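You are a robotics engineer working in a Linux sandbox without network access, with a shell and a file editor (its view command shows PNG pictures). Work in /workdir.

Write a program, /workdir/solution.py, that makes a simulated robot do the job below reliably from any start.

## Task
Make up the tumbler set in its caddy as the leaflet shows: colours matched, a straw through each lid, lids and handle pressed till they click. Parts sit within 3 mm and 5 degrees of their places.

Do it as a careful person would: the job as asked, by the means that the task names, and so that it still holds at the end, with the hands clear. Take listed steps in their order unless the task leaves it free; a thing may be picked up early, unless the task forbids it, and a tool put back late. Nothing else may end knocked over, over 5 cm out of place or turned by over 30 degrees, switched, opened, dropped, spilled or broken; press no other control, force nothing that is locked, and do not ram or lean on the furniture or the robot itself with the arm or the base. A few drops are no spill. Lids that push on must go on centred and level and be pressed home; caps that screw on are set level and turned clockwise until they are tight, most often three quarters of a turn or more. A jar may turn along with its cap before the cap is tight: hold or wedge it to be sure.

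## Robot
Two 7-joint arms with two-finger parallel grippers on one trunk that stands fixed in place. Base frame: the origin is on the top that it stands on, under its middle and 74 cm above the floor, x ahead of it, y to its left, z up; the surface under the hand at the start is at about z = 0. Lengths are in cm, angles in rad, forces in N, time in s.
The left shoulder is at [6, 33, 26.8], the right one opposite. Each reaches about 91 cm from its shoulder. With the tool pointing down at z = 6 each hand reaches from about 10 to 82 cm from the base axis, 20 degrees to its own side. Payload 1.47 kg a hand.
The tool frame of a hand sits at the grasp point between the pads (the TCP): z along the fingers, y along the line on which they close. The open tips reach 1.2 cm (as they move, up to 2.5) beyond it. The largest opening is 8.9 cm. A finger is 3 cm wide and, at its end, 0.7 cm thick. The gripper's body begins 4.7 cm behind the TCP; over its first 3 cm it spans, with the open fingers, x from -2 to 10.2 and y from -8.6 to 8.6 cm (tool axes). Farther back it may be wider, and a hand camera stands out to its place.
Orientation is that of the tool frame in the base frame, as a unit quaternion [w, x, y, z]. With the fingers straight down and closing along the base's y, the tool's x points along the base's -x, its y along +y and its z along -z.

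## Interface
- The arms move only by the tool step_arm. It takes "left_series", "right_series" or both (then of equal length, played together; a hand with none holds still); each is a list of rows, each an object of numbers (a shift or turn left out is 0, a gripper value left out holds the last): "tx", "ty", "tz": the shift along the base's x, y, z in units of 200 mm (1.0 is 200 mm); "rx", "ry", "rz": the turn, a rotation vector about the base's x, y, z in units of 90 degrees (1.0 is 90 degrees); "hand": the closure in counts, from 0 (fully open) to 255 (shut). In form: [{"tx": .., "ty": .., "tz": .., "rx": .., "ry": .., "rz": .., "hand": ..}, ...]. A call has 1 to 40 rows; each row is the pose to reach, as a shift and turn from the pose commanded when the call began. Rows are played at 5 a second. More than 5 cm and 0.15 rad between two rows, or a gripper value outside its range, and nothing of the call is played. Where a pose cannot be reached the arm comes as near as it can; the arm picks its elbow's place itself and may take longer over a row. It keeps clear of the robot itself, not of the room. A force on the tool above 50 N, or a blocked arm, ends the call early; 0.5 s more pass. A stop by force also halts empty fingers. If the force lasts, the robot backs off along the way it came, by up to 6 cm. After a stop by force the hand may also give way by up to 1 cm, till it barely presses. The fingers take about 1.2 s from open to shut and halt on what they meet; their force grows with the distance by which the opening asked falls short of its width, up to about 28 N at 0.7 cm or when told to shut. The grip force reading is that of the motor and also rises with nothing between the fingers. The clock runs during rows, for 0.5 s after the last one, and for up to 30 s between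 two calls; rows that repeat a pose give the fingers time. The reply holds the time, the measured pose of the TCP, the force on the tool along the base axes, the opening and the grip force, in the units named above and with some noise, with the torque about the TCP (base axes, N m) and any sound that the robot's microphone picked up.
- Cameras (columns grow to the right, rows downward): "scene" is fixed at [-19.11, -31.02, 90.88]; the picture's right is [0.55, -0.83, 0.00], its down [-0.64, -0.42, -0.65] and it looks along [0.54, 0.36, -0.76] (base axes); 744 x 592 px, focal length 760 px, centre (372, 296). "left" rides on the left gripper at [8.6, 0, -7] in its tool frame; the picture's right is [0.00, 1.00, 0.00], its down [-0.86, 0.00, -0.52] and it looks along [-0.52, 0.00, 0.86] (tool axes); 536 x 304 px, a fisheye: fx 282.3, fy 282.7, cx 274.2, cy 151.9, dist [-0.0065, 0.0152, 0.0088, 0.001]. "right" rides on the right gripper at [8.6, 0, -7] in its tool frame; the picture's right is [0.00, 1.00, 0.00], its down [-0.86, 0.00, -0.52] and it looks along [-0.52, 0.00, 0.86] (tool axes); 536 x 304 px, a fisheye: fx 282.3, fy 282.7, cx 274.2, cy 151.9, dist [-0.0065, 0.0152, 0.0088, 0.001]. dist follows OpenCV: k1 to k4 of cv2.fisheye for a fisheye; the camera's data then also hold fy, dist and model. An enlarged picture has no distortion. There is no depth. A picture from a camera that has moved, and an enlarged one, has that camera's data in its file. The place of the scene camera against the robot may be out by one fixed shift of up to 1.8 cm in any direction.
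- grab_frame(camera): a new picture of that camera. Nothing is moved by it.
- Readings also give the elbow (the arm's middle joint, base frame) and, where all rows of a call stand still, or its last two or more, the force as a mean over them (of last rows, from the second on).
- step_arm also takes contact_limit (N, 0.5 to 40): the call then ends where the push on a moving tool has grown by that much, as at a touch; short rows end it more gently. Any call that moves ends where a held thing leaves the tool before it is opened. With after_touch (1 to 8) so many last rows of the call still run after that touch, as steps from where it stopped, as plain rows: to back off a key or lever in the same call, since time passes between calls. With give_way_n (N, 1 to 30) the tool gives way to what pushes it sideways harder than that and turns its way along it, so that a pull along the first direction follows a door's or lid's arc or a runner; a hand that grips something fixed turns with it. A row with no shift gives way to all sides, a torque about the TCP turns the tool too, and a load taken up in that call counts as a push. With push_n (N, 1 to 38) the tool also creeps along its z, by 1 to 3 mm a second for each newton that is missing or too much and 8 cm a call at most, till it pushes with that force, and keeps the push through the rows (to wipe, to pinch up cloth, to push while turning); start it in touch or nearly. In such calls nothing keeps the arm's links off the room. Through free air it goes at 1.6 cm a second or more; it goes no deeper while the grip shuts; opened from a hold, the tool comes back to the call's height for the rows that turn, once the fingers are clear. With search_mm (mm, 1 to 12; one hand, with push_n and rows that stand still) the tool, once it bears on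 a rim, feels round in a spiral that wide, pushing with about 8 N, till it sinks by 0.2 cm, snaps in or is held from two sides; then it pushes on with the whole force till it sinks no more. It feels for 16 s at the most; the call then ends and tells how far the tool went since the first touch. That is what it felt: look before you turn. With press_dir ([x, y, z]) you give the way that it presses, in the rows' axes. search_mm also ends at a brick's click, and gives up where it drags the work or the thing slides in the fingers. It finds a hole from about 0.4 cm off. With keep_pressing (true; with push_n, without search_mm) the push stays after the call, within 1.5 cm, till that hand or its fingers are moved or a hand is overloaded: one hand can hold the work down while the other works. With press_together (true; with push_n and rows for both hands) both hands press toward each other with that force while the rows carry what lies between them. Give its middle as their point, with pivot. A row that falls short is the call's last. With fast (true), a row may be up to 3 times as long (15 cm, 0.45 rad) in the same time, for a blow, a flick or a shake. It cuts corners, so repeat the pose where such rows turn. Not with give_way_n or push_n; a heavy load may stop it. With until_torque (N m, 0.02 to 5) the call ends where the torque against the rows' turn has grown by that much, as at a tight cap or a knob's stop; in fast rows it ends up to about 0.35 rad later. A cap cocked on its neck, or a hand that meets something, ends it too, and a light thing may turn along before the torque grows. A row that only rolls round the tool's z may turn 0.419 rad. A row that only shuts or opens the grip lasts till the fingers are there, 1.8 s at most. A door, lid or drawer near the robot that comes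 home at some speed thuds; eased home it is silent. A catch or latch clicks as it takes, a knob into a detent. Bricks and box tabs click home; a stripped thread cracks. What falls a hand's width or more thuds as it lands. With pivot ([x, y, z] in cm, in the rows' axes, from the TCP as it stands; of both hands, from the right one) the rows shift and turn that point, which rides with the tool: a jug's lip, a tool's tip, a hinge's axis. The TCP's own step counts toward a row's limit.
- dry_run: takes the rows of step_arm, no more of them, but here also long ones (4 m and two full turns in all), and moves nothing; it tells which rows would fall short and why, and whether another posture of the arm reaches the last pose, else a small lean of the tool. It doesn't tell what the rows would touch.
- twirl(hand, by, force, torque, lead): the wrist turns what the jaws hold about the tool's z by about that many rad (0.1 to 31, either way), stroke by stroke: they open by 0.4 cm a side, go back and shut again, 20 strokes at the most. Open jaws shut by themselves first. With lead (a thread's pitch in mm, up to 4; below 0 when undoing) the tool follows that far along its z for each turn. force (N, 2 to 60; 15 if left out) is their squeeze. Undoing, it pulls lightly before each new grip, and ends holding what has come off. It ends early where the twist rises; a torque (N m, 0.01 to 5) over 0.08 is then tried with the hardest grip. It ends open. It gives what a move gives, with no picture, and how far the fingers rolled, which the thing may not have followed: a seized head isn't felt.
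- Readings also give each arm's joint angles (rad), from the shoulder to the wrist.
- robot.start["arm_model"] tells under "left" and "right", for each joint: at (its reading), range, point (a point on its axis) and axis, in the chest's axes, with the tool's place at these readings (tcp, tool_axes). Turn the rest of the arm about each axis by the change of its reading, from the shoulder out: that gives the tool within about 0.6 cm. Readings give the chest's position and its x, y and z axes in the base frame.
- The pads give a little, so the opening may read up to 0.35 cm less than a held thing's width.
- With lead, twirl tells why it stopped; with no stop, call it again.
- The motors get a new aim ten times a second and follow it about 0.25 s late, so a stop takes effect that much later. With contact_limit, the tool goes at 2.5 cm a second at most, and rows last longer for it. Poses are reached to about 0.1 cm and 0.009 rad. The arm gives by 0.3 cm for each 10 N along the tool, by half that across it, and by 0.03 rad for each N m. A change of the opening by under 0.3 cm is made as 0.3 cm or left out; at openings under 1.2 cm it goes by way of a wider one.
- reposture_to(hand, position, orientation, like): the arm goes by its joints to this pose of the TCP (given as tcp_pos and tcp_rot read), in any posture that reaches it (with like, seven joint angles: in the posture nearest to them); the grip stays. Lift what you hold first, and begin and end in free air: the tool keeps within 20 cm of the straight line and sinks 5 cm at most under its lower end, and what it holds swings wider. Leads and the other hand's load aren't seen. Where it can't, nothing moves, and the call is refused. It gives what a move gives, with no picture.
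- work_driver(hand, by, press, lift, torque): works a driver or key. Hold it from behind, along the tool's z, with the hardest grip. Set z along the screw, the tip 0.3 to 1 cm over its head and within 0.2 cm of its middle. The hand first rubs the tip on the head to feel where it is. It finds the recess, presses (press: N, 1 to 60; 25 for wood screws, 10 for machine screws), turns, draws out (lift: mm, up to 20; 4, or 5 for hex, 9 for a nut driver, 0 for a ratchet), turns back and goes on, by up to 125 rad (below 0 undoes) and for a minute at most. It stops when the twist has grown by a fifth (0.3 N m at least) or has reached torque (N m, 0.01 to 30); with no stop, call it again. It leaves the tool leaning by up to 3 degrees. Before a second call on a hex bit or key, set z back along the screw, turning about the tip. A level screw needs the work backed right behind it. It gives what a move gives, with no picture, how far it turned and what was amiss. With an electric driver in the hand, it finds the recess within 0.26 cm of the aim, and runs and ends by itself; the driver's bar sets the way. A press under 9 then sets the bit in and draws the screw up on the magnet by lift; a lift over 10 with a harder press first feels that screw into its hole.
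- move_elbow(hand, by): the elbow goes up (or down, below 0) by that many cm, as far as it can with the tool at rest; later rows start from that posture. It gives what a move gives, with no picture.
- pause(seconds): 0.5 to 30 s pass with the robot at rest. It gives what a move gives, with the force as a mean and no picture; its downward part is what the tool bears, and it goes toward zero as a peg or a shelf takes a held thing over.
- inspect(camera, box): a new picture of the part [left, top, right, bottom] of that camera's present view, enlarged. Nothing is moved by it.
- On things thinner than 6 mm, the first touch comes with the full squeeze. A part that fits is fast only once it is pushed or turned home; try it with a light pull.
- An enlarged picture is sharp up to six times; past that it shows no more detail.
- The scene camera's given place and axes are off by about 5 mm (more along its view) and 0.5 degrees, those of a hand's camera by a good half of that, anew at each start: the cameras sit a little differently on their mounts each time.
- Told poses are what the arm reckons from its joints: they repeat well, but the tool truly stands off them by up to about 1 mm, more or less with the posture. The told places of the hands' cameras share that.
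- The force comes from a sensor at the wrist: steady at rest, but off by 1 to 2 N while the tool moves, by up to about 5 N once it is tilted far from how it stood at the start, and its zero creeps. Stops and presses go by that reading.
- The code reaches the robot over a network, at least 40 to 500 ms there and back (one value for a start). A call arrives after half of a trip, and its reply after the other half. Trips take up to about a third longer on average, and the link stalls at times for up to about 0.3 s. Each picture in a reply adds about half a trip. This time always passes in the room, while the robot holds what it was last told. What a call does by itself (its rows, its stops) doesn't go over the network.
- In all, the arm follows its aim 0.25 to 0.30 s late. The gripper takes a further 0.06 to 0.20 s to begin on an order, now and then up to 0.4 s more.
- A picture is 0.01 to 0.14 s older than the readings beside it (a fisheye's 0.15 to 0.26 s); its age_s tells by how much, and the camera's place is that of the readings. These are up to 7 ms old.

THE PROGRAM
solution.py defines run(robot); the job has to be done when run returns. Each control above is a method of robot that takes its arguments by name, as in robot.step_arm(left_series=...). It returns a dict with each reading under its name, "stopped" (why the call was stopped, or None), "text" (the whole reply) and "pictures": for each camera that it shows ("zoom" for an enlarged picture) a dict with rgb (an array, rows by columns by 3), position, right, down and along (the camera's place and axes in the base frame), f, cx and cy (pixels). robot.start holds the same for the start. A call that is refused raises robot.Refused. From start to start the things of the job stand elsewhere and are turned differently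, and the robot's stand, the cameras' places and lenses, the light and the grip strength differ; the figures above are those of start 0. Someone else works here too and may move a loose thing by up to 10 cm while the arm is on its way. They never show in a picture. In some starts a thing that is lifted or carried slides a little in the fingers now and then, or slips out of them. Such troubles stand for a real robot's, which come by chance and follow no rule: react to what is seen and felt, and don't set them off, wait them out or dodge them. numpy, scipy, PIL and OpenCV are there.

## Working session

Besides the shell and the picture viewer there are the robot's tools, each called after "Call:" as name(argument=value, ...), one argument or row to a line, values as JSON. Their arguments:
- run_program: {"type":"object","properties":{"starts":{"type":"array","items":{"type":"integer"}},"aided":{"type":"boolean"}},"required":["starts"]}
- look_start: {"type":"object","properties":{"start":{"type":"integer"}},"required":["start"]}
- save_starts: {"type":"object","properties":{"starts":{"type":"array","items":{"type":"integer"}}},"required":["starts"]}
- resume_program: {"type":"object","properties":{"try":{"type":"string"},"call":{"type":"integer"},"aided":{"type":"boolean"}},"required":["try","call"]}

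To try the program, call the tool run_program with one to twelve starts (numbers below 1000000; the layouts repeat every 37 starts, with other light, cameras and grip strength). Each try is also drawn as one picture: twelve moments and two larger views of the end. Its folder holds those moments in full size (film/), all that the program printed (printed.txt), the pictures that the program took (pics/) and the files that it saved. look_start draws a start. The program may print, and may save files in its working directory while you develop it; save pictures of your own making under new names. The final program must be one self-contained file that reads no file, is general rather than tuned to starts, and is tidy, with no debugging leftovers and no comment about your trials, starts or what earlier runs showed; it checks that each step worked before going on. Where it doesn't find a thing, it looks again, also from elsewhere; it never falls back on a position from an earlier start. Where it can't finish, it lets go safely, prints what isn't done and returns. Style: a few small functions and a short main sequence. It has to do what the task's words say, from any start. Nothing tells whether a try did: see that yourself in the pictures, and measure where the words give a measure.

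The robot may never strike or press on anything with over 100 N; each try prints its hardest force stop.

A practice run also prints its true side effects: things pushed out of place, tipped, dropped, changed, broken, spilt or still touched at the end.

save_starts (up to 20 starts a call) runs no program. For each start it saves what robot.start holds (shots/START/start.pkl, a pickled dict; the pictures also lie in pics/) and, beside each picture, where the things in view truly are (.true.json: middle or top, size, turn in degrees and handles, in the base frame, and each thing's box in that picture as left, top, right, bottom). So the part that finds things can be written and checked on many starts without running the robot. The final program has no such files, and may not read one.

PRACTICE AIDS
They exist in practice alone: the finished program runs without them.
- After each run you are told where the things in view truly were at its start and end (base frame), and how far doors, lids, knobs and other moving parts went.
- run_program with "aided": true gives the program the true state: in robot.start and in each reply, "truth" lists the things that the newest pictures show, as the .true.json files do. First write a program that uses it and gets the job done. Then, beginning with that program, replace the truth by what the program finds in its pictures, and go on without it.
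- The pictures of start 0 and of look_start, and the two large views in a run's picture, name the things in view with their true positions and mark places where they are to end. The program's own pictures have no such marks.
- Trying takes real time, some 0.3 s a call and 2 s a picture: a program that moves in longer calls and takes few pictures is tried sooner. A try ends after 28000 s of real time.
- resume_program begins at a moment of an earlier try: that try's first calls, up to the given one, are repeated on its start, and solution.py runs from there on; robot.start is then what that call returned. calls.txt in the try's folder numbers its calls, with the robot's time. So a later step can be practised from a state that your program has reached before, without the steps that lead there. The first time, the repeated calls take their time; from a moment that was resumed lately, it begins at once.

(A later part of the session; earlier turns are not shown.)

```bash
cd /workdir && sed -n 720,1050p dev/main.py
```

```text
            self.use(arm).travel(pointing(shift + (x, y * arm.sign, 42), heading * DEG * arm.sign))
            views.append(arm.look())
        self.caddy.pose = spot(fuse(views), self.caddy)
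        if self.caddy.pose is None:
            raise Miss('the caddy is not to be seen')
        self.locate_caddy(views, 1.5)
        for arm in self.arms[::-1]:
            if not arm.calibrated:
                self.calibrate(arm)
        self.locate_parts(views)

    def locate_parts(self, views):
        filled = fuse(views)
        self.wood = GRID[..., 3, :][filled[SHADES.index('wood'), ..., 3] > .5] + .5 * Z
        filled[SHADES.index('dark'), cells_near(self.caddy.pose[:3, 3], 10)] *= .4
        for arm in self.arms:
            filled[SHADES.index('line'), cells_near(arm.base, 11)] = 0
        taken, plate = [], list(at(self.caddy.pose, np.r_[hoop(2.5, 0), hoop(7, 0)]))
        for part in [self.handle, *self.parts[:-1]]:
            if not part.seated and not self.holder(part):
                part.pose = spot(filled, part, taken + plate)
                if part.pose is None and part.host.seated:
                    part.pose = seek(filled, views, part, taken)
                taken += [] if part.pose is None else part.spine(part.pose)

    def locate_caddy(self, views, reach, mount_slack=(0,) * 6):
        """Fits the caddy with all that is seated in it."""
        self.follow()
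        tubes = [tube._replace(pose=inv(self.caddy.pose) @ thing.pose @ tube.pose) for thing in self.things
                 if thing.seated or thing is self.caddy for tube in thing.tubes]
        self.caddy.pose, share = fit(views, tubes, self.caddy.pose, TURNING, reach, mount_slack)
        self.follow()
        return share

    def follow(self):
        for thing in self.things:
            if thing.seated:
                thing.pose = thing.seat

    def calibrate(self, arm):
        """Finds how the arm's camera sits on its hand, from views all round the caddy."""
        centre, views = self.caddy.pose[:3, 3], []
        azimuth = arm.polar(self.caddy.pose)[1]
        for roll, height, slant in ((130, 30, .36), (45, 38, .27), (-45, 30, .53), (-130, 36, .36)):
            heading = azimuth + roll * DEG * arm.sign
            poses = [arm.aimed(pointing(height * Z, heading, lean), centre, Z - slant * X) for lean in LEANS]
            for pose in poses:
                if arm.strain(pose) < np.inf and self.use(arm).can(pose):
                    arm.travel(pose)
                    views.append(arm.look(at(self.caddy.pose, self.caddy.skin)))
                    break
        if len(views) < 2 or self.locate_caddy(views, 1, (.3, .3, .3, .006, .006, .006)) < .4:
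            arm.mount = np.eye(4)
            raise Miss('the caddy is not where it should be')
        arm.calibrated = True

    # ---- choosing how to stand

    def crowding(self, arm, pose, balls, thing):
        """0 where the balls of a hand have room, more the nearer they come to anything but the thing."""
        tops = [MAST, self.wood, hoop(6, 30, 24) + arm.base, hoop(14, 70, 48) + self.other(arm).base]
        tops = np.concatenate(tops + [at(other.pose, other.skin) for other in self.things
                                      if other is not thing and other.pose is not None])
        centres, radii = at(pose, balls[:, :3]), balls[:, 3]
        tops = tops[((tops > centres.min(0) - 8) & (tops < centres.max(0) + 8))[:, :2].all(1)]
        offsets = centres[:, None] - tops
        offsets[..., 2] = offsets[..., 2].clip(0)
        room = (norm(offsets, axis=2) - radii[:, None]).min(1, initial=2)
        # The leaflet and the boxes stand somewhere behind the parts.
        backdrop = np.minimum(max(44, pose[0, 3] + 4) + centres[:, 2] / 1.9, max(52, pose[0, 3] + 5))
        behind = np.maximum(backdrop - centres[:, 0], centres[:, 2] - 19) - radii
        return 1.5 * norm((2 - room) ** 2) + .5 * max(0, 1 - behind.min()) ** 2

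    def ranked(self, options, balls, thing, grasp=None):
        """The options (cost, arm, pose) that are in reach, from above too, with their full cost; the best first."""
        kept = []
        for cost, arm, pose in options:
            raised = arm.clear(pose, thing, inv(pose) @ thing.pose if grasp is None else grasp)
            cost += arm.strain(pose) + arm.strain(raised)
            if cost < np.inf:
                kept.append((cost + self.crowding(arm, pose, balls, thing), arm, pose))
        return sorted(kept, key=lambda option: option[0])

    def picks(self, thing):
        """Options for taking the thing as it rests; grips that have failed before come later."""
        options = [(cost + 3 * sum(norm(at(pose - old, (5, 0, -8))) < 3 for old in thing.tried), arm, pose)
                   for cost, pose in grips(thing) for arm in self.arms]
        return self.ranked(options, hand(thing.span + LEEWAY), thing)

    def puts(self, arm, thing, grasp):
        """Poses of the arm that seat the thing held thus."""
        options = [(0, arm, thing.seat @ spin(turn) @ inv(grasp)) for turn in thing.turns]
        return [pose for *_, pose in self.ranked(options, hand(thing.width + LEEWAY), thing, grasp)]

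    def meetings(self, giver, thing, grasp):
        """Poses (giver, taker) in which the other arm can take the thing by its top."""
        taker, found = self.other(giver), []
        for turn in thing.turns:
            grips = inv(grasp), pointing(thing.hold * Z, turn + 90 * DEG)
            down, across = (grips[0] + grips[1])[:3, :3] @ (Z - .1 * X), (grips[1] - grips[0])[:3, 2]
            level = Rotation.align_vectors([-Z, giver.sign * Y], [down, across])[0]
            pose = frame(MEETING, level.as_rotvec()) @ frame(-(grips[0] + grips[1])[:3, 3] / 2)
            give, take = (pose @ grip for grip in grips)
            balls = np.r_[hand(thing.width), hand(thing.width + 3)]
            apart = norm(at(give, balls[:, :3])[:, None] - at(take, balls[:, :3]), axis=2) - balls[:, 3:] - balls[:, 3]
            cost = giver.strain(give) + taker.strain(take)
            if cost < np.inf and apart.min() > 1.5:
                found.append((cost, give, take))
        return [poses for _, *poses in sorted(found, key=lambda option: option[0])]

    def leads_on(self, arm, thing, grasp, direct):
        """Whether the thing, held thus, can be brought upright and, if direct, on to its seat."""
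        if by_top(grasp):
            return not direct or self.puts(arm, thing, grasp)
        if not direct or self.puts(self.other(arm), thing, inv(pointing(thing.hold * Z, 90 * DEG))):
            return self.meetings(arm, thing, grasp)

    # ---- the steps

    def pick(self, thing):
        for direct, (_, arm, pose) in product((True, False), self.picks(thing)):
            if self.leads_on(arm, thing, inv(pose) @ thing.pose, direct) and self.use(arm).can(arm.clear(pose), pose):
                break
        else:
            raise Miss(f'the {thing.name} is out of reach')
        thing.tried.append(pose)
        arm.open(thing.span + LEEWAY)
        arm.travel(above(pose, 9))
        arm.unwind()
        arm.creep(above(pose, 9))
        before, thing.pose = on_axis(thing.pose, pose[:3, 3]), arm.find(thing, thing.pose)
        pose = frame((on_axis(thing.pose, before) - before) * (1, 1, 0)) @ pose
        arm.creep(above(pose, .8))
        if arm.touch(pose):
            arm.go(above(arm.pose, .3))
        arm.find(thing, thing.pose)
        arm.seize(thing, thing.pose, thing.span)
        self.lift(arm)
        return arm

    def lift(self, arm):
        """Lifts the load, one that was lying a little away from its neighbours."""
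        thing, balls = arm.thing, arm.balls()
        ways = [frame(shift) @ arm.pose for shift in [2 * Z, *(() if stands(thing.pose) else hoop(1, 2, 8))]]
        thing.pose = None
        arm.go(min(ways, key=lambda pose: self.crowding(arm, pose, balls, thing)))
        arm.rise()

    def hand_over(self, giver):
        """Passes a thing that was lying to the other hand, which takes it by its top."""
        taker, thing = self.other(giver), giver.thing
        taker.unwind()
        for give, take in self.meetings(giver, thing, giver.grasp):
            if self.use(giver).can(give):
                break
        else:
            self.set_down(giver)
            raise Miss(f'the {thing.name} cannot be passed on')
        grip = inv(give @ giver.grasp) @ take
        giver.travel(give)
        taker.open(thing.width + 3)
        taker.travel(take @ frame(-14 * Z))
        taker.go(take @ frame(-7 * Z))
        seen = taker.find(thing, giver.pose @ giver.grasp)
        giver.grasp = inv(giver.pose) @ seen
        if (seen @ grip)[:3, 2] @ take[:3, 2] < .9:
            raise Miss(f'the {thing.name} is held the other way round')
        taker.go(seen @ grip @ frame(-5 * Z))
        taker.creep(seen @ grip)
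        taker.seize(thing, seen, thing.width)
        giver.open(giver.width + 3.5)
        giver.go(giver.pose @ frame(-8 * Z))
        giver.park()
        return taker

    def place(self, arm):
        thing, host = arm.thing, arm.thing.host
        mouth = at(thing.seat, thing.depth * Z)
        aside = .75 * min(arm.grasp[0, 2], 0)       # a load that leans toward the camera blocks the straight view
        for pose, side in product(self.puts(arm, thing, arm.grasp), (aside, -aside)):
            outlook = arm.aimed(arm.clear(upright(pose)), mouth, (-.16, side, 1))
            if self.use(arm).can(outlook, arm.clear(pose), pose):
                break
        else:
            self.set_down(arm)
            raise Miss(f'the {arm.side} hand cannot bring the {thing.name} to its place')
        turn = inv(thing.seat) @ pose @ arm.grasp
        arm.travel(outlook)
        if thing is self.handle:
            self.locate_caddy([arm.look(at(self.caddy.pose, self.caddy.skin))], .8)
        host.pose = arm.find(host, host.pose)
        arm.regard()
        goal, thing.offered = thing.seat @ turn @ inv(arm.grasp), True
        self.insert(arm, goal)
        arm.open(arm.width + LEEWAY)
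        arm.go(above(goal, 9))
        self.confirm(arm, thing)

    def insert(self, arm, goal):
        """Lowers the load into its seat; where it lands on the rim, it tries a little to each side."""
        thing, arm.clicked = arm.thing, False
        arm.go(arm.clear(goal))
        arm.creep(above(goal, thing.depth + 2.5))
        for peck in PECKS:
            aim = frame(goal[:3, :3] @ peck * (1, 1, 0)) @ goal
            if not arm.touch(above(aim, -1.5)):
                raise Miss(f'the place of the {thing.name} is not where it should be')
            height, thing.clicked = arm.pose[2, 3] - goal[2, 3], arm.clicked
            if thing.clicked or height < np.clip(thing.depth - .8, 1, 2):
                return
            arm.go(above(aim, height + 1.2))
        raise Misfit(f'the {thing.name} did not go into its place')

    def confirm(self, arm, thing):
        """Makes sure that the thing is in its seat."""
        thing.pose, ends = arm.find(thing, thing.seat), [0 * Z, thing.top * Z]
        thing.seated = norm(at(thing.pose, ends) - at(thing.seat, ends), axis=1).max() < .7
        if not thing.seated:
            raise Miss(f'the {thing.name} sits askew')

    def visit(self, thing, gap):
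        """Brings a hand over the thing's seat; returns its arm, and its pose with the fingertips on the thing."""
        top = at(thing.seat, (thing.top + tip(gap)) * Z)
        yaw = np.arctan2(thing.seat[1, 0], thing.seat[0, 0])
        options = [(0, arm, pointing(top, yaw + turn)) for arm in self.arms for turn in thing.turns]
        for _, arm, pose in self.ranked(options, hand(gap), thing):
            if self.use(arm).can(arm.clear(above(pose, 9)), pose):
                arm.travel(above(pose, 9))
                arm.open(gap + 3)
                return arm, pose
        raise Miss(f'the {thing.name} is out of reach')

    def put(self, thing):
        arm = self.holder(thing)
        if arm is None and thing.offered:
            thing.offered = False
            with suppress(Miss):
                return self.confirm(self.visit(thing, thing.width)[0], thing)
        if arm is None:
            if thing.pose is None:
                raise Miss(f'the {thing.name} is not to be seen')
            arm = self.pick(thing)
        if not by_top(arm.grasp):
            arm = self.hand_over(arm)
        self.place(arm)

    def press(self, thing):
        """Presses the thing home with the fingertips, a little harder each time till it clicks."""
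        arm, pose = self.visit(thing, thing.press_gap)
        self.confirm(arm, thing)
        pose = frame((thing.pose - thing.seat)[:3, 3]) @ pose
        arm.open(thing.press_gap)
        arm.creep(above(pose, 2))
        arm.clicked = False
        if not arm.touch(above(pose, -.8)):
            raise Miss(f'the {thing.name} is not where it should be')
        arm.bear_down()
        thing.clicked = arm.clicked
        if not thing.clicked:
            raise Misfit(f'the {thing.name} did not click')

    def set_down(self, arm):
        """Stands or lays the load on an empty part of the table, where the other hand can reach it too."""
        thing, skin = arm.thing, at(arm.grasp, arm.thing.skin)
        lean = 0 if not by_top(arm.grasp) else np.arcsin(arm.grasp[0, 2]) if thing.width > 2 else 72 * DEG
        poses = [pointing((x, y * arm.sign, 0), heading, lean)
                 for x, y, heading in product(range(15, 50, 5), range(-20, 45, 5), HEADINGS[::3])]
        poses = [above(pose, -at(pose, skin)[:, 2].min()) for pose in poses]
        options = [(min(self.other(arm).strain(pose), 5), arm, pose) for pose in poses]
        for *_, pose in self.ranked(options, arm.balls(), thing, arm.grasp):
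            if self.use(arm).can(arm.clear(pose), pose):
                arm.travel(pose)
                arm.creep(above(pose, 2))
                arm.touch(above(pose, -1))
                return arm.open(arm.width + LEEWAY)

    def turn(self, part):
        """0 for a part that is under way, 1 for one that is free to take, 2 for one that is hemmed in or lost."""
        if part.offered or self.holder(part):
            return 0
        return 1 if part.pose is not None and any(cost < 8 for cost, *_ in self.picks(part)) else 2

    def advance(self, parts):
        """Does the next step with these parts."""
        part = min((part for part in parts if not part.done), key=self.turn)
        self.press(part) if part.seated else self.put(part)

    def regroup(self, misses):
        """Draws the empty hands back after a miss; a load that keeps failing is put down, to be taken anew."""
        for arm in self.arms:
            arm.back_off()
        for arm in self.arms:
            if arm.thing and misses % 4 == 0:
                self.set_down(arm)

    def work(self, parts):
        """Puts in all these parts; after a miss it backs off, looks over the table and tries again."""
        for misses in range(TRIES):
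            try:
                if misses:
                    self.regroup(misses)
                if self.lost:
                    self.survey()
                self.lost = False
                while not all(part.done for part in parts):
                    self.advance(parts)
                return True
            except (Miss, self.robot.Refused) as miss:
                print('Trouble:', miss)
                self.lost = misses % 2 or not isinstance(miss, Misfit)
        return False

    def finish(self):
        """Puts down whatever is still held and takes the hands away."""
        for arm in self.arms:
            with suppress(Miss, self.robot.Refused):
                if arm.thing:
                    self.set_down(arm)
                arm.park()


def run(robot):
    job = Job(robot)
    for parts in (job.tumblers, job.lids, job.straws, [job.handle]):
        if not job.work(parts):
            break
    job.finish()
    missing = [part.name for part in job.parts if not part.done]
    print('Not done: ' + ', '.join(missing) if missing else 'The set is made up.')
```

```bash
cd /workdir && cat tmp/lg.py; cat dev/harness.py; ls; ls runs 2>/dev/null | tail -30; python tmp/lg.py 039_start59 'cannot be passed' 20 12 | cut -c1-260
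```

```text
import sys
run,frm,n=sys.argv[1],sys.argv[2],int(sys.argv[3]); back=int(sys.argv[4]) if len(sys.argv)>4 else 0
L=open(f'/workdir/runs/{run}/log.txt').read().split('\n')
i=[k for k,l in enumerate(L) if frm in l][0]-back
print('=====',run); print('\n'.join(l[:230] if 'dry' in l or 'scores' in l else l[:150] for l in L[i:i+n]))
"""Development wrapper: logs fits, draws overlays, compares with the truth when aided."""
import sys, os, pickle, traceback, time, importlib
sys.path.insert(0,'/workdir/dev')
import numpy as np, cv2
import main as M
np.set_printoptions(precision=2,suppress=True,linewidth=170)
S=dict(n=0,t=0,truth=[],job=None,fits=[])
class Spy:
    def __init__(s,robot): s._r=robot; s.start=robot.start; s.Refused=robot.Refused; s.calls=0
    def __getattr__(s,name):
        f=getattr(s._r,name)
        def g(**k):
            r=f(**k); s.calls+=1; S['calls']=s.calls
            S['t']=r.get('time_s',S['t'])
            if r.get('truth'):
                S['truth']=r['truth']
                S.setdefault('seen',[]).extend(t for t in r['truth'] if not any(o['name']==t['name'] and np.allclose(o['centre'],t['centre'],atol=.3) for o in S.get('seen',[])))
            if name=='reposture_to': log('reposture',k['hand'],r[k['hand']+'_joint angles'])
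            if name=='dry_run' and 'every row' not in r['text']: log('dry',S.get('can'),r['text'][:110].replace('\n',' '))
            for l in r['text'].split('\n'):
                if l.startswith('heard'): log(l)
            if name=='step_arm' and ('short' in r['text'] or 'reach' in r['text']): log('SHORT',r['text'].split('time_s')[0][:300].replace('\n',' '),[r[s+'_joint angles'] for s in('left','right') if s+'_series' in k])
            if r.get('stopped') and 'as was asked' not in r['stopped']: log('STOP',r['stopped'][:160])
            return r
        return g
def log(*a): print('%4d %5.0f'%(S.get('calls',0),S['t']),*a)
import inspect
depth=[0]
def logged(name):
    f0=getattr(M,name)
    def f(views,tubes,pose,slack,*a,**k):
        depth[0]+=1
        try: P,q=f0(views,tubes,pose,slack,*a,**k)
        finally: depth[0]-=1
        if depth[0]: return P,q
        who=[f.function for f in inspect.stack()[1:6] if f.function not in('find','<listcomp>','wrap')][0]
        first=pose[0][1] if isinstance(pose,list) else pose
        d=M.inv(first)@P; S['n']+=1
        log('  fit#%d %s q%.2f d%s t%s -> %s'%(S['n'],who,q,d[:3,3],(M.turn_of(d)/M.DEG).round(1),P[:3,3]))
        S['fits'].append(dict(n=S['n'],who=who,pics=[(v.lens,v.arm.tint,v.arm.mount) for v in views[:5]],tubes=[tuple(t) for t in tubes],pose=pose,slack=slack,out=P,q=q))
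        return P,q
    setattr(M,name,f)
logged('fit'); logged('best_fit')
ONLY=[]; DROP={}
work0=M.Job.work
def work(job,parts,**k):
    return work0(job,[p for p in parts if not ONLY or any(o in p.name for o in ONLY)],**k)
M.Job.work=work
def wrapped(cls,name,after=None):
    f=getattr(cls,name)
    def wrap(self,*a,**k):
        if cls is M.Job and name!='locate_parts': S['job']=self; log(name,*[getattr(x,'name',getattr(x,'side','')) for x in a])
        r=f(self,*a,**k)
        if after: after(self,*a,r=r)
        return r
    setattr(cls,name,wrap)
def show(job,*a,r=None):
    log('   ',' '.join('%s:%s'%(p.name[0]+p.name.split()[-1][0],None if p.pose is None else '(%.1f,%.1f%s)'%(*p.pose[:2,3],'' if p.pose[2,2]>.99 else ' ax%s'%p.pose[:3,2])) for p in job.parts if not p.seated))
def arm_state(tag):
    def f(arm,*a,r=None):
        v=arm.polar(arm.pose); log('   ',tag,arm.side,r,arm.pose[:3,3],'roll %.0f'%(v[3]/M.DEG),'tilt',v[4:]/M.DEG,'gap',arm.gap,'F',arm.force,'j',np.round(arm.joints[:3],1))
    return f
wrapped(M.Job,'calibrate',lambda j,arm,r=None:log('    mount',arm.mount[:3,3],M.turn_of(arm.mount)/M.DEG))
for n in('pick','hand_over','place','set_down'): wrapped(M.Job,n)
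wrapped(M.Job,'press')
wrapped(M.Arm,'touch',arm_state('touch')); wrapped(M.Arm,'seize',arm_state('seize'))
def held(arm,*a,r=None):
    th=arm.thing; mid=M.at(arm.pose@arm.grasp,(1.1 if 'lid' in th.name else th.top/2)*M.Z)
    c=[t for t in S['truth'] if M.norm(np.array(t['centre'])-mid)<3]
    if c: t=min(c,key=lambda t:M.norm(np.array(t['centre'])-mid)); log('    held',th.name,'truth-est',np.array(t['centre'])-mid,'tilt',t['tilt'],'est',np.degrees(np.arccos(min(1,(arm.pose@arm.grasp)[2,2]))).round(1))
wrapped(M.Arm,'regard',held)
play0=M.Arm.play
def play(arm,poses,**k):
    who=[f.function for f in inspect.stack()[1:10]]
    where=DROP.get(arm.thing.name) if arm.thing else None
    if where and 'place' in who and 'rise' not in who and 'go' in who and len(poses)>2 and ('travel' in who if where<=1 else 'insert' in who and (where<=2 or 'creep' in who)):
        DROP.pop(arm.thing.name); k0=int((where-1e-6)%1*(min(len(poses),20)-1)); rows=arm.rows(poses[:min(20,k0+3)]); log('TEST DROP',arm.thing.name,'%.1f'%where,poses[k0][:3,3])
        for r in list(rows.values())[0][k0:]: r['hand']=0
        arm.note(arm.robot.step_arm(**rows)); th=arm.thing; arm.open(0); arm.robot.pause(seconds=3)
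        T=arm.robot.grab_frame(camera='scene')['truth']; log('  after drop',[(t['name'][-5:],t['centre'],t['tilt']) for t in T if t['name'][-3:]==th.name[-3:]])
        raise M.Miss('test drop')
    try: return play0(arm,poses,**k)
    except M.Miss: log('    slip at',arm.pose[:3,3]); raise
    finally:
        if arm.clicked and not S.get(arm.side): log('    click at',arm.pose[:3,3],'F',arm.force)
        S[arm.side]=arm.clicked
M.Arm.play=play
def foot(arm,*a,r=None):
    if arm.thing and arm.thing.offered and 'insert' in [f.function for f in inspect.stack()[1:5]]: log('     foot',(inv(arm.thing.seat)@arm.pose@arm.grasp)[:3,3])
inv=M.inv
wrapped(M.Arm,'creep',foot); wrapped(M.Arm,'touch',foot)
match0=M.match
def match(filled,poses,marks,taken):
    r=match0(filled,poses,marks,taken); S.setdefault('m',[]).append('%s%d:%.2f'%(marks[0][0],len(poses),r[0])); return r
M.match=match
parts0=M.Job.locate_parts
def parts(job,views):
    S['views']=views; S['k']=S.get('k',0)+1; pickle.dump([(v.lens,v.arm.tint,v.arm.mount) for v in views],open('survey%d.pkl'%S['k'],'wb'))
    pickle.dump((S.get('seen'),[p.name for p in job.parts if p.seated or job.holder(p)]),open('truth%d.pkl'%S['k'],'wb'))
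    log('    fallen',[(t['name'][-5:],t['centre'],t['yaw'],t['tilt']) for t in S.get('seen',[]) if abs(t['tilt'])>5 and t['name'][-3:] in('lid','raw','ler','dle')]); return parts0(job,views)
survey0=M.Job.survey
def survey(job): S['seen']=[]; log('survey'); survey0(job); show(job)
M.Job.survey=survey
M.Job.locate_parts=parts
wrapped(M.Job,'locate_parts',lambda j,v,r=None:log('    scores',*S.pop('m',[])))
can0=M.Arm.can
def can(arm,*goals):
    S['can']=' '.join('(r%.0f az%.0f z%.0f roll%.0f t%.0f,%.0f)'%tuple((arm.polar(g)*(1,57.3,1,57.3,57.3,57.3,0))[:6]) for g in (arm.pose,*goals)); return can0(arm,*goals)
M.Arm.can=can
picks0=M.Job.picks
def picks(job,thing):
    r=picks0(job,thing)
    if 'pick' in [f.function for f in inspect.stack()[1:3]]: log('    costs',np.array([c for c,*_ in r[:5]]))
    return r
M.Job.picks=picks
def run(robot):
    t0=time.time(); out=sys.stdout; sys.stdout=open('log.txt','w',buffering=1)
    try: M.run(Spy(robot))
    except Exception: traceback.print_exc(file=sys.stdout)
    sys.stdout.close(); sys.stdout=out
    print(''.join(l[:70].rstrip()+'\n' for l in open('log.txt') if (not l[:4].strip().isdigit() or 'STOP' in l or 'DROP' in l) and not l.startswith(('right','left_','righ\n','left\n'))),end='')
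    pickle.dump(S['fits'],open('fits.pkl','wb')); print('real %.0f s'%(time.time()-t0))

def resumed(robot,seated=(),clicked=True):
    """A Job for a resumed try."""
    r=robot.pause(seconds=.5); r['pictures']={s:robot.grab_frame(camera=s)['pictures'][s] for s in('left','right')}; robot.start=r
    job=M.Job(robot)
    for p in job.parts:
        if any(k in p.name for k in seated): p.seated=p.clicked=True
    return job
def go_on(seated):
    def prog(robot):
        job=resumed(robot,seated)
        for parts in (job.tumblers, job.lids, job.straws, [job.handle]):
            M.TRIES=5
            if not job.work(parts): break
        job.finish(); print('left:',[p.name for p in job.parts if not p.done])
    M.run=prog
dev
pics
runs
shots
solution.py
start0
tmp
035_start30
036_start0
036_start11
036_start14
036_start16
036_start22
036_start3
036_start5
036_start7
037_start1
037_start17
037_start21
037_start29
037_start36
037_start4
037_start6
037_start8
038_start4
039_start37
039_start39
039_start46
039_start49
039_start52
039_start56
039_start58
039_start59
039_start66
039_start67
039_start70
039_start73
===== 039_start59
 409   785   fit#65 confirm q0.46 d[-0.08 -0.07  0.  ] t[0. 0. 0.] -> [34.96 12.3   1.25]
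 409   785 pick handle
 409   785     costs [0.01 0.21 0.41 0.61 0.74]
 415   798   fit#66 pick q0.71 d[-0.04  0.02 -0.02] t[-0.1 -0.4  0. ] -> [13.69 -4.18  0.69]
 417   803     touch right False [15.78 -8.33  2.68] roll 48 tilt [ 0.1   0.06 -0.  ] gap 3.35 F [-0.5 -0.2  0. ] j [ 0.9 -0.2  0.4]
 418   803   fit#67 pick q0.83 d[0.05 0.01 0.03] t[ 0.1  0.2 -0. ] -> [13.72 -4.2   0.63]
 419   805     seize right None [15.77 -8.34  2.68] roll 48 tilt [0.1  0.06 0.  ] gap 1.58 F [-0.3 -0.3 -0.3] j [ 0.9 -0.2  0.4]
 421   808 hand_over right
 422   808 dry (r26 az68 z30 roll48 t0,-0) (r38 az44 z37 roll-132 t5,43) right hand would fall short: row 8, 9 (row 8: joint 2, 7 at its end (1 is at the shoulder); short by 0.2 cm an
 423   808 dry (r26 az68 z30 roll48 t0,-0) (r37 az44 z37 roll-136 t-5,43) right hand would fall short: row 8, 9 (row 8: joint 2, 7 at its end (1 is at the shoulder); short by 0.3 cm an
 423   808 set_down right
 427   826     touch right True [25.05  0.01  2.67] roll -60 tilt [ 0.   -0.11  0.  ] gap 1.58 F [ 0.  -0.1  0. ] j [0.3 0.2 0.7]
Trouble: the handle cannot be passed on
 432   832 survey
 462   894   fit#68 locate_caddy q0.19 d[-0.12 -0.16  0.  ] t[0.  0.  1.6] -> [38.36 16.86  0.  ]
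 462   894     fallen [('andle', [18.2, 0.1, 0.8], -90.0, 90)]
 462   894   fit#69 seek q0.44 d[-0.12 -0.01  0.46] t[0.4 0.7 0.2] -> [29.54  0.01  0.92]
 462   894   fit#70 seek q0.07 d[-0.01  0.28  0.04] t[0.9 0.9 0.1] -> [ 1.49 -2.72  0.81]
 462   894   fit#71 seek q0.08 d[-0.72  0.37 -0.15] t[ 2.4  2.  -0.1] -> [1.93 3.4  1.52]
 462   894     scores dark120:1.20 dark600:0.92 dark600:0.52 dark600:0.51
```

```bash
cd /workdir && python tmp/lg.py 039_start37 'would meet' 60 14 | cut -c1-250; grep -n "Trouble" runs/039_start*/log.txt | cut -c1-160
```

```text
===== 039_start37

runs/039_start37/log.txt:68:Trouble: the pink lid is not where it should be
runs/039_start37/log.txt:91:Trouble: the pink lid slipped out of the fingers
runs/039_start37/log.txt:226:Trouble: the right hand cannot bring the green straw to its place
runs/039_start37/log.txt:229:Trouble: the right hand did not get through: out of reach
runs/039_start46/log.txt:25:Trouble: the pink tumbler slipped out of the fingers
runs/039_start49/log.txt:48:Trouble: the green tumbler slipped out of the fingers
runs/039_start52/log.txt:164:Trouble: the handle slipped out of the fingers
runs/039_start59/log.txt:88:Trouble: the green lid slipped out of the fingers
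runs/039_start59/log.txt:101:Trouble: the left hand did not get through: stopped in row 3 (left hand): the force on the tool changed by as much as was asked; th
runs/039_start59/log.txt:205:Trouble: the handle cannot be passed on
runs/039_start66/log.txt:25:Trouble: the pink tumbler slipped out of the fingers
runs/039_start67/log.txt:86:Trouble: the green lid is not where it should be
runs/039_start70/log.txt:39:Trouble: the green tumbler slipped out of the fingers
runs/039_start70/log.txt:97:Trouble: the pink lid slipped out of the fingers
```

```bash
cd /workdir && python tmp/lg.py 039_start59 'did not get through' 12 14 | cut -c1-250
```

```text
===== 039_start59
 174   330     slip at [41.05  2.11 30.  ]
Trouble: the green lid slipped out of the fingers
 178   335 survey
 207   396   fit#30 locate_caddy q0.23 d[-0.11 -0.16  0.  ] t[0.  0.  1.8] -> [38.37 16.85  0.  ]
 207   396     fallen [('w lid', [50.8, 9.8, 1.3], 88.0, 169), ('andle', [18.8, -14.5, 0.8], 26.0, 90)]
 207   396   fit#31 seek q0.45 d[ 0.17 -0.38  0.03] t[ 1.  -0.3  0.7] -> [13.68 -4.2   0.63]
 207   396   fit#32 seek q0.07 d[-0.12 -0.42  0.23] t[-1.8 -0.5  0.1] -> [55.88 -3.69  4.01]
 207   396   fit#33 seek q0.09 d[-0.27  0.2  -0.3 ] t[ 0.7 -1.7 -0.1] -> [ 37.8  -25.75   4.25]
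 207   396     scores dark120:1.15 dark600:1.00 dark600:0.42 dark600:0.40 green1:0.93 blue1:1.20 line1:0.96 line1:0.95 line1:0.91
 207   396     gl:(51.0,10.0) bl:(44.0,52.0) ps:(33.5,-13.0) gs:(33.5,-18.0) bs:(33.5,-8.0) hh:(13.7,-4.2 ax[ 0.44 -0.9   0.  ])
 207   396 pick green lid
 207   396     costs [ 6.68  7.75  9.79  9.99 10.23]
```

```bash
cd /workdir && sed -n 205,262p runs/039_start37/log.txt | cut -c1-330; echo; sed -n 96,125p runs/039_start59/log.txt | cut -c1-250; sed -n 60,72p runs/039_start37/log.txt | cut -c1-200; sed -n 78,90p runs/039_start67/log.txt | cut -c1-200
```

```text
 397   850 dry (r24 az29 z38 roll2 t0,0) (r50 az83 z38 roll-47 t-0,-0) (r53 az80 z38 roll-43 t0,0) (r53 az80 z18 roll-43 t0,0) right hand would fall short: row 7 (row 7: the arm would meet the other arm; short by 7.7 cm and 0.0 rad; no c
 398   850 dry (r24 az29 z38 roll2 t0,0) (r53 az76 z38 roll96 t-0,0) (r53 az80 z38 roll92 t0,0) (r53 az80 z18 roll92 t0,0) right hand would fall short: row 7, 8 (row 7: the arm would meet the other arm; short by 1.2 cm and 0.0 rad; n
 399   850 dry (r24 az29 z38 roll2 t0,0) (r53 az76 z38 roll96 t-0,0) (r53 az80 z38 roll92 t0,0) (r53 az80 z18 roll92 t0,0) right hand would fall short: row 7, 8 (row 7: the arm would meet the other arm; short by 1.2 cm and 0.0 rad; n
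 400   850 dry (r24 az29 z38 roll2 t0,0) (r55 az77 z38 roll139 t-0,0) (r53 az80 z38 roll137 t0,0) (r53 az80 z18 roll137 t0,0) right hand would fall short: row 7, 8, 9, 10 (row 7: the arm would meet the robot's body; short by 0.4 cm and 
 401   850 dry (r24 az29 z38 roll2 t0,0) (r55 az77 z38 roll139 t-0,-0) (r53 az80 z38 roll137 t0,0) (r53 az80 z18 roll137 t0,0) right hand would fall short: row 7, 8, 9, 10 (row 7: the arm would meet the robot's body; short by 0.3 cm and 
 402   850 dry (r24 az29 z38 roll2 t0,0) (r55 az76 z38 roll125 t-0,0) (r53 az80 z38 roll122 t0,0) (r53 az80 z18 roll122 t0,0) right hand would fall short: row 9 (row 9: the arm would meet the other arm; short by 6.5 cm and 0.0 rad; no c
 403   850 dry (r24 az29 z38 roll2 t0,0) (r55 az76 z38 roll125 t-0,-0) (r53 az80 z38 roll122 t0,0) (r53 az80 z18 roll122 t0,0) right hand would fall short: row 9 (row 9: the arm would meet the other arm; short by 6.5 cm and 0.0 rad; no c
 404   850 dry (r24 az29 z38 roll2 t0,0) (r51 az84 z38 roll-62 t-0,-0) (r53 az80 z38 roll-58 t0,0) (r53 az80 z18 roll-58 t0,0) right hand would fall short: row 7 (row 7: the arm would meet the other arm; short by 5.6 cm and 0.0 rad; no c
 405   850 dry (r24 az29 z38 roll2 t0,0) (r51 az84 z38 roll-62 t-0,-0) (r53 az80 z38 roll-58 t0,0) (r53 az80 z18 roll-58 t0,0) right hand would fall short: row 7 (row 7: the arm would meet the other arm; short by 5.6 cm and 0.0 rad; no c
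 406   850 dry (r24 az29 z38 roll2 t0,0) (r52 az84 z38 roll-77 t-0,-0) (r53 az80 z38 roll-73 t0,0) (r53 az80 z18 roll-73 t0,0) right hand would fall short: row 7 (row 7: the arm would meet the other arm; short by 2.0 cm and 0.0 rad; no c
 407   850 dry (r24 az29 z38 roll2 t0,0) (r52 az84 z38 roll-78 t-0,-0) (r53 az80 z38 roll-73 t0,0) (r53 az80 z18 roll-73 t0,0) right hand would fall short: row 7 (row 7: the arm would meet the other arm; short by 2.0 cm and 0.0 rad; no c
 408   850 dry (r24 az29 z38 roll2 t0,0) (r49 az82 z38 roll-31 t-0,-0) (r53 az80 z38 roll-28 t0,0) (r53 az80 z18 roll-28 t0,0) right hand would fall short: row 7 (row 7: the arm would meet the other arm; short by 8.3 cm and 0.0 rad; no c
 409   850 dry (r24 az29 z38 roll2 t0,0) (r49 az82 z38 roll-31 t-0,0) (r53 az80 z38 roll-28 t0,0) (r53 az80 z18 roll-28 t0,0) right hand would fall short: row 7 (row 7: the arm would meet the other arm; short by 8.3 cm and 0.0 rad; no c
 410   850 dry (r24 az29 z38 roll2 t0,0) (r49 az81 z38 roll-15 t-0,0) (r53 az80 z38 roll-13 t0,0) (r53 az80 z18 roll-13 t0,0) right hand would fall short: row 7 (row 7: the arm would meet the other arm; short by 8.3 cm and 0.0 rad; no c
 411   850 dry (r24 az29 z38 roll2 t0,0) (r49 az81 z38 roll-15 t-0,-0) (r53 az80 z38 roll-13 t0,0) (r53 az80 z18 roll-13 t0,0) right hand would fall short: row 7 (row 7: the arm would meet the other arm; short by 8.3 cm and 0.0 rad; no c
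 412   850 dry (r24 az29 z38 roll2 t0,0) (r56 az78 z38 roll153 t-0,0) (r53 az80 z38 roll152 t0,0) (r53 az80 z18 roll152 t0,0) right hand would fall short: row 8, 9, 10 (row 8: the arm would meet the robot's body; short by 3.7 cm and 0.0
 413   850 dry (r24 az29 z38 roll2 t0,0) (r56 az78 z38 roll154 t-0,-0) (r53 az80 z38 roll152 t0,0) (r53 az80 z18 roll152 t0,0) right hand would fall short: row 8, 9, 10 (row 8: the arm would meet the robot's body; short by 3.8 cm and 0.0
 414   850 dry (r24 az29 z38 roll2 t0,0) (r54 az76 z38 roll110 t-0,0) (r53 az80 z38 roll107 t0,0) (r53 az80 z18 roll107 t0,0) right hand would fall short: row 9 (row 9: the arm would meet the other arm; short by 8.3 cm and 0.0 rad; no c
 415   850 dry (r24 az29 z38 roll2 t0,0) (r54 az76 z38 roll111 t-0,0) (r53 az80 z38 roll107 t0,0) (r53 az80 z18 roll107 t0,0) right hand would fall short: row 9 (row 9: the arm would meet the other arm; short by 8.3 cm and 0.0 rad; no c
 415   850 set_down right
 419   886     touch right False [30.02  5.02  4.48] roll -13 tilt [  0.06 -72.32  -0.  ] gap 0.79 F [-0.3 -0.6  1.6] j [1.2 1.  0. ]
Trouble: the right hand cannot bring the green straw to its place
 424   893 survey
 425   895 SHORT  [[1.866, 0.021, -0.36, 3.079, 0.723, -1.22, -0.026]]
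Trouble: the right hand did not get through: out of reach
 429   901 SHORT  [[1.864, 0.021, -0.358, 3.077, 0.724, -1.22, -0.026]]
 429   901 survey
 447   946 SHORT  [[-0.129, -0.087, -1.068, 1.527, 3.063, -1.651, -3.032]]
 448   953 reposture right [-1.276, -0.536, -0.016, 1.977, -0.005, 1.7, 0.021]
 461   984   fit#60 locate_caddy q0.20 d[-0.16  0.19  0.  ] t[ 0.   0.  -2.8] -> [18.81 14.16  0.  ]
 461   984     fallen [('straw', [35.2, 10.1, 0.4], -45.0, 90), ('andle', [39.2, -22.0, 0.8], -176.0, 90)]
 461   984   fit#61 seek q0.45 d[0.59 0.04 0.09] t[-1.  -1.  -0.4] -> [ 39.95 -33.42   0.21]
 461   984   fit#62 seek q0.08 d[0.69 0.21 0.01] t[2.4 2.2 0.2] -> [25.69 -8.92  0.11]
 461   984   fit#63 seek q0.29 d[-0.03  0.28  0.29] t[ 0.9 -0.4  0.2] -> [56.87 -3.88  3.91]
 461   984     scores dark120:1.15 dark600:1.06 dark600:0.52 dark600:0.48 line1:0.93 line1:0.48 line240:1.38
 461   984     gs:(23.0,-12.5) bs:(41.0,16.0 ax[-0.71 -0.71  0.  ]) hh:(40.0,-33.4 ax[-0.07  1.    0.02])
 461   984 pick green straw
 461   984     costs [0.   0.   0.01 0.01 0.03]
 466  1002   fit#64 pick q0.70 d[-0.11  0.09  0.  ] t[0. 0. 0.] -> [ 22.89 -12.41   0.6 ]
 468  1009     touch right False [ 22.89 -12.38  17.12] roll -6 tilt [ 0.24  0.27 -0.  ] gap 2.57 F [-0.6 -0.3  0.7] j [-0.2 -1.1  0.9]
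 469  1009   fit#65 pick q0.75 d[-0.04 -0.04  0.  ] t[0. 0. 0.] -> [ 22.85 -12.45   0.6 ]
 470  1011     seize right None [ 22.89 -12.39  17.11] roll -6 tilt [0.09 0.21 0.  ] gap 0.79 F [-0.6 -0.4  0.4] j [-0.2 -1.1  0.9]
 472  1015 place right
 473  1015 dry (r27 az51 z38 roll-6 t0,0) (r50 az77 z38 roll50 t-0,-0) (r53 az80 z38 roll47 t0,0) (r53 az80 z18 roll47 t0,0) right hand would fall short: row 6 (row 6: the arm would meet the other arm; short by 7.1 cm and 0.0 rad; no c
 474  1015 dry (r27 az51 z38 roll-6 t0,0) (r50 az77 z38 roll50 t-0,-0) (r53 az80 z38 roll47 t0,0) (r53 az80 z18 roll47 t0,0) right hand would fall short: row 6 (row 6: the arm would meet the other arm; short by 7.1 cm and 0.0 rad; no c
 475  1015 dry (r27 az51 z38 roll-6 t0,0) (r49 az77 z38 roll34 t-0,0) (r53 az80 z38 roll32 t0,0) (r53 az80 z18 roll32 t0,0) right hand would fall short: row 6 (row 6: the arm would meet the other arm; short by 6.3 cm and 0.0 rad; no c
 476  1015 dry (r27 az51 z38 roll-6 t0,0) (r49 az78 z38 roll34 t-0,-0) (r53 az80 z38 roll32 t0,0) (r53 az80 z18 roll32 t0,0) right hand would fall short: row 6 (row 6: the arm would meet the other arm; short by 6.3 cm and 0.0 rad; no c
 477  1015 dry (r27 az51 z38 roll-6 t0,0) (r51 az76 z38 roll65 t-0,-0) (r53 az80 z38 roll62 t0,0) (r53 az80 z18 roll62 t0,0) right hand would fall short: row 7 (row 7: the arm would meet the other arm; short by 8.2 cm and 0.0 rad; no c
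 478  1015 dry (r27 az51 z38 roll-6 t0,0) (r51 az76 z38 roll65 t-0,-0) (r53 az80 z38 roll62 t0,0) (r53 az80 z18 roll62 t0,0) right hand would fall short: row 7 (row 7: the arm would meet the other arm; short by 8.2 cm and 0.0 rad; no c
 479  1015 dry (r27 az51 z38 roll-6 t0,0) (r55 az83 z38 roll-136 t-0,-0) (r53 az80 z38 roll-133 t0,0) (r53 az80 z18 roll-133 t0,0) right hand would fall short: row 7 (row 7: the arm would meet the other arm; short by 1.5 cm and 0.0 rad; no c
 480  1015 dry (r27 az51 z38 roll-6 t0,0) (r56 az82 z38 roll-136 t-0,-0) (r53 az80 z38 roll-133 t0,0) (r53 az80 z18 roll-133 t0,0) right hand would fall short: row 7 (row 7: the arm would meet the other arm; short by 2.5 cm and 0.0 rad; no c
 483  1023   fit#66 place q0.99 d[ 0.03 -0.12  0.  ] t[0. 0. 0.] -> [15.46 18.93 12.1 ]
 484  1023   fit#67 regard q0.84 d[-0.04  0.12 -0.07] t[-0.1  0.   0. ] -> [14.01 22.61 36.49]
 484  1023     held green straw truth-est [-0.01 -0.11 -0.13] tilt 0 est 0.9
 486  1029      foot [-0.05 -0.08 15.54]
 489  1043     touch right True [15.57 18.92 17.74] roll -149 tilt [0.28 0.61 0.  ] gap 0.79 F [-0.9 -0.4  0.9] j [-0.6 -0.8  1.7]
 489  1043      foot [ 0.12 -0.08  0.07]
 492  1047   fit#68 confirm q0.54 d[ 0.   -0.01  0.  ] t[0. 0. 0.] -> [15.47 18.93  1.25]

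 207   396     gl:(51.0,10.0) bl:(44.0,52.0) ps:(33.5,-13.0) gs:(33.5,-18.0) bs:(33.5,-8.0) hh:(13.7,-4.2 ax[ 0.44 -0.9   0.  ])
 207   396 pick green lid
 207   396     costs [ 6.68  7.75  9.79  9.99 10.23]
 208   396 dry (r34 az-30 z42 roll-60 t0,0) (r62 az44 z30 roll136 t-0,0) (r62 az44 z2 roll136 t-0,0) right hand would fall short: row 7, 8, 9, 10, 11, 12 (row 7: joint 7 at its end (1 is at the shoulder); short 
 215   423   fit#34 pick q0.77 d[-0.13 -0.32  2.2 ] t[  0. 180.   0.] -> [50.87  9.68  2.2 ]
Trouble: the left hand did not get through: stopped in row 3 (left hand): the force on the tool changed by as much as was asked; the commanded pose now lies on the row's line, as far along as the tool got
 220   432 survey
 247   484   fit#35 locate_caddy q0.23 d[-0.1 -0.2  0. ] t[0.  0.  1.8] -> [38.38 16.81  0.  ]
 247   484     fallen [('w lid', [50.9, 9.8, 1.1], 87.0, 180), ('andle', [18.8, -14.5, 0.8], 26.0, 90)]
 247   484   fit#36 seek q0.46 d[ 0.15 -0.37  0.04] t[1.1 0.2 0.6] -> [13.69 -4.21  0.65]
 247   484   fit#37 seek q0.13 d[ 0.05 -0.99 -0.43] t[-0.2  3.1 -0. ] -> [54.99 -4.93  7.07]
 247   484     scores dark120:1.15 dark600:1.00 dark600:0.43 dark600:0.39 green1:0.95 blue1:1.20 line1:0.96 line1:0.93 line1:0.93
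 247   484     gl:(51.5,10.0) bl:(44.0,52.0) ps:(33.5,-13.0) gs:(33.5,-18.0) bs:(33.5,-8.0) hh:(13.7,-4.2 ax[ 0.44 -0.9  -0.  ])
 247   484 pick green lid
 247   484     costs [6.77 7.44 8.55 8.94 8.99]
 248   484 dry (r34 az-34 z40 roll-56 t-0,0) (r63 az43 z30 roll137 t-0,0) (r63 az43 z2 roll137 t-0,0) right hand would fall short: row 7, 8, 9, 10, 11, 12 (row 7: joint 7 at its end (1 is at the shoulder); short 
 250   500 dry (r30 az75 z40 roll0 t-0,-0) (r51 az-27 z30 roll-138 t-0,-0) (r51 az-27 z2 roll-138 t-0,-0) left hand would fall short: row 7, 8, 9 (row 7: joint 7 at its end (1 is at the shoulder); short by 0.6 cm and
 256   517   fit#38 pick q1.00 d[-0.74 -0.21  2.2 ] t[  0. 180.   0.] -> [50.76  9.79  2.2 ]
 258   523     touch right False [50.74  9.8   2.78] roll 16 tilt [ -0.13 -30.06   0.  ] gap 7.63 F [-2.  -0.8  2.4] j [0.4 0.6 0.3]
 259   523   fit#39 pick q1.00 d[-0.07  0.04  0.  ] t[0. 0. 0.] -> [50.83  9.83  2.2 ]
 260   525     seize right None [50.84  9.82  2.71] roll 16 tilt [  0.23 -30.09  -0.  ] gap 5.87 F [-0.5 -0.2  0.2] j [0.4 0.6 0.3]
 262   528 hand_over right
 270   544   fit#40 hand_over q0.91 d[0.02 0.33 0.04] t[-0.5  0.7 -0. ] -> [33.3  -0.72 41.57]
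 273   550     seize left None [33.21  1.57 42.2 ] roll 38 tilt [-73.66 -17.89  -0.  ] gap 5.87 F [-1.5  0.3  1.4] j [ 0.6 -0.7 -0.1]
 276   558 place left
 279   562   fit#41 place q0.74 d[-0.02 -0.1   0.  ] t[0. 0. 0.] -> [35.96 22.06  0.6 ]
 280   562   fit#42 regard q0.96 d[-0.03 -0.14 -0.12] t[ 0.  -0.1  0. ] -> [32.64 25.53 29.1 ]
 280   562     held green lid truth-est [-0.13  0.16  0.07] tilt 1 est 0.0
 282   570      foot [0.03 0.07 3.5 ]
 283   574     touch left True [35.99 21.97 14.41] roll -29 tilt [-0.26  0.01 -0.  ] gap 5.87 F [-0.3  0.5  0.6] j [ 0.4 -0.4 -0.1]
 126   285 pick pink lid
 126   285     costs [2.04 2.52 2.72 2.78 2.79]
 127   285 dry (r26 az-67 z21 roll-18 t0,-0) (r45 az8 z30 roll142 t-0,15) (r45 az8 z3 roll142 t-0,15) left hand would fall short: row 7, 8 (row 7: joint 2, 7 at its end (1 is at the shoulder); short b
 134   303 reposture left [-0.34, -0.087, 0.182, 1.702, 0.019, 1.524, 2.45]
 136   314   fit#22 pick q0.99 d[ 0.31 -0.12  0.  ] t[0. 0. 0.] -> [50.81 39.38  0.  ]
 138   321     touch left False [50.83 39.4   2.34] roll 142 tilt [ 0.26 -0.52  0.  ] gap 7.59 F [-0.4  0.1  0. ] j [-0.3  0.3  0.2]
 139   321   fit#23 pick q0.06 d[0.14 0.29 0.  ] t[0. 0. 0.] -> [50.96 39.68  0.  ]
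 139   321   fit#24 pick q0.06 d[ 0.01  0.03 -0.07] t[-0.3  0.1 -0. ] -> [50.97 39.71 -0.07]
Trouble: the pink lid is not where it should be
 143   327 survey
 172   398   fit#25 locate_caddy q0.26 d[-0.28 -0.23  0.  ] t[0.  0.  0.1] -> [18.74 14.24  0.  ]
 172   398     fallen [('andle', [39.2, -22.0, 0.8], -176.0, 90)]
 172   398   fit#26 seek q0.45 d[ 0.09 -0.05  0.18] t[-1.2 -0.1 -0.2] -> [ 40.04 -33.31   0.71]
 157   359 pick green lid
 157   359     costs [0.9  1.69 1.84 1.99 2.39]
 161   368 dry (r30 az-74 z40 roll-0 t-0,0) (r45 az33 z30 roll117 t-0,-0) (r45 az33 z2 roll117 t-0,-0) right hand would fall short: row 7, 8, 9, 10 (row 7: joint 7 at its end (1 is at the shoulder); s
 162   368 dry (r30 az75 z40 roll0 t0,0) (r56 az-48 z30 roll-87 t-0,-15) (r56 az-48 z3 roll-87 t-0,-15) left hand would fall short: row 7, 8, 9, 10 (row 7: joint 7 at its end (1 is at the shoulder); s
 168   386   fit#30 pick q0.97 d[-0.24  0.19  0.  ] t[0. 0. 0.] -> [43.26 -8.31  0.  ]
 170   393     touch right False [43.34 -8.31  2.3 ] roll 12 tilt [-0.21  0.09  0.  ] gap 7.61 F [-0.3 -0.5  0. ] j [-0.1  0.4  0.7]
 171   393   fit#31 pick q0.00 d[0. 0. 0.] t[0. 0. 0.] -> [43.26 -8.3   0.  ]
 171   393   fit#32 pick q0.00 d[ 0.03  0.12 -0.09] t[-0.1  0.   0. ] -> [43.29 -8.19 -0.09]
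Trouble: the green lid is not where it should be
 175   400 survey
 205   475   fit#33 locate_caddy q0.26 d[-0.18 -0.2   0.  ] t[0.  0.  0.5] -> [31.74 10.05  0.  ]
 205   475     fallen [('andle', [15.8, -13.8, 0.8], -112.0, 90)]
 205   475   fit#34 seek q0.60 d[0.31 0.61 0.76] t[ 1.4 -0.4 -1.5] -> [ 26.57 -18.29   0.49]
```

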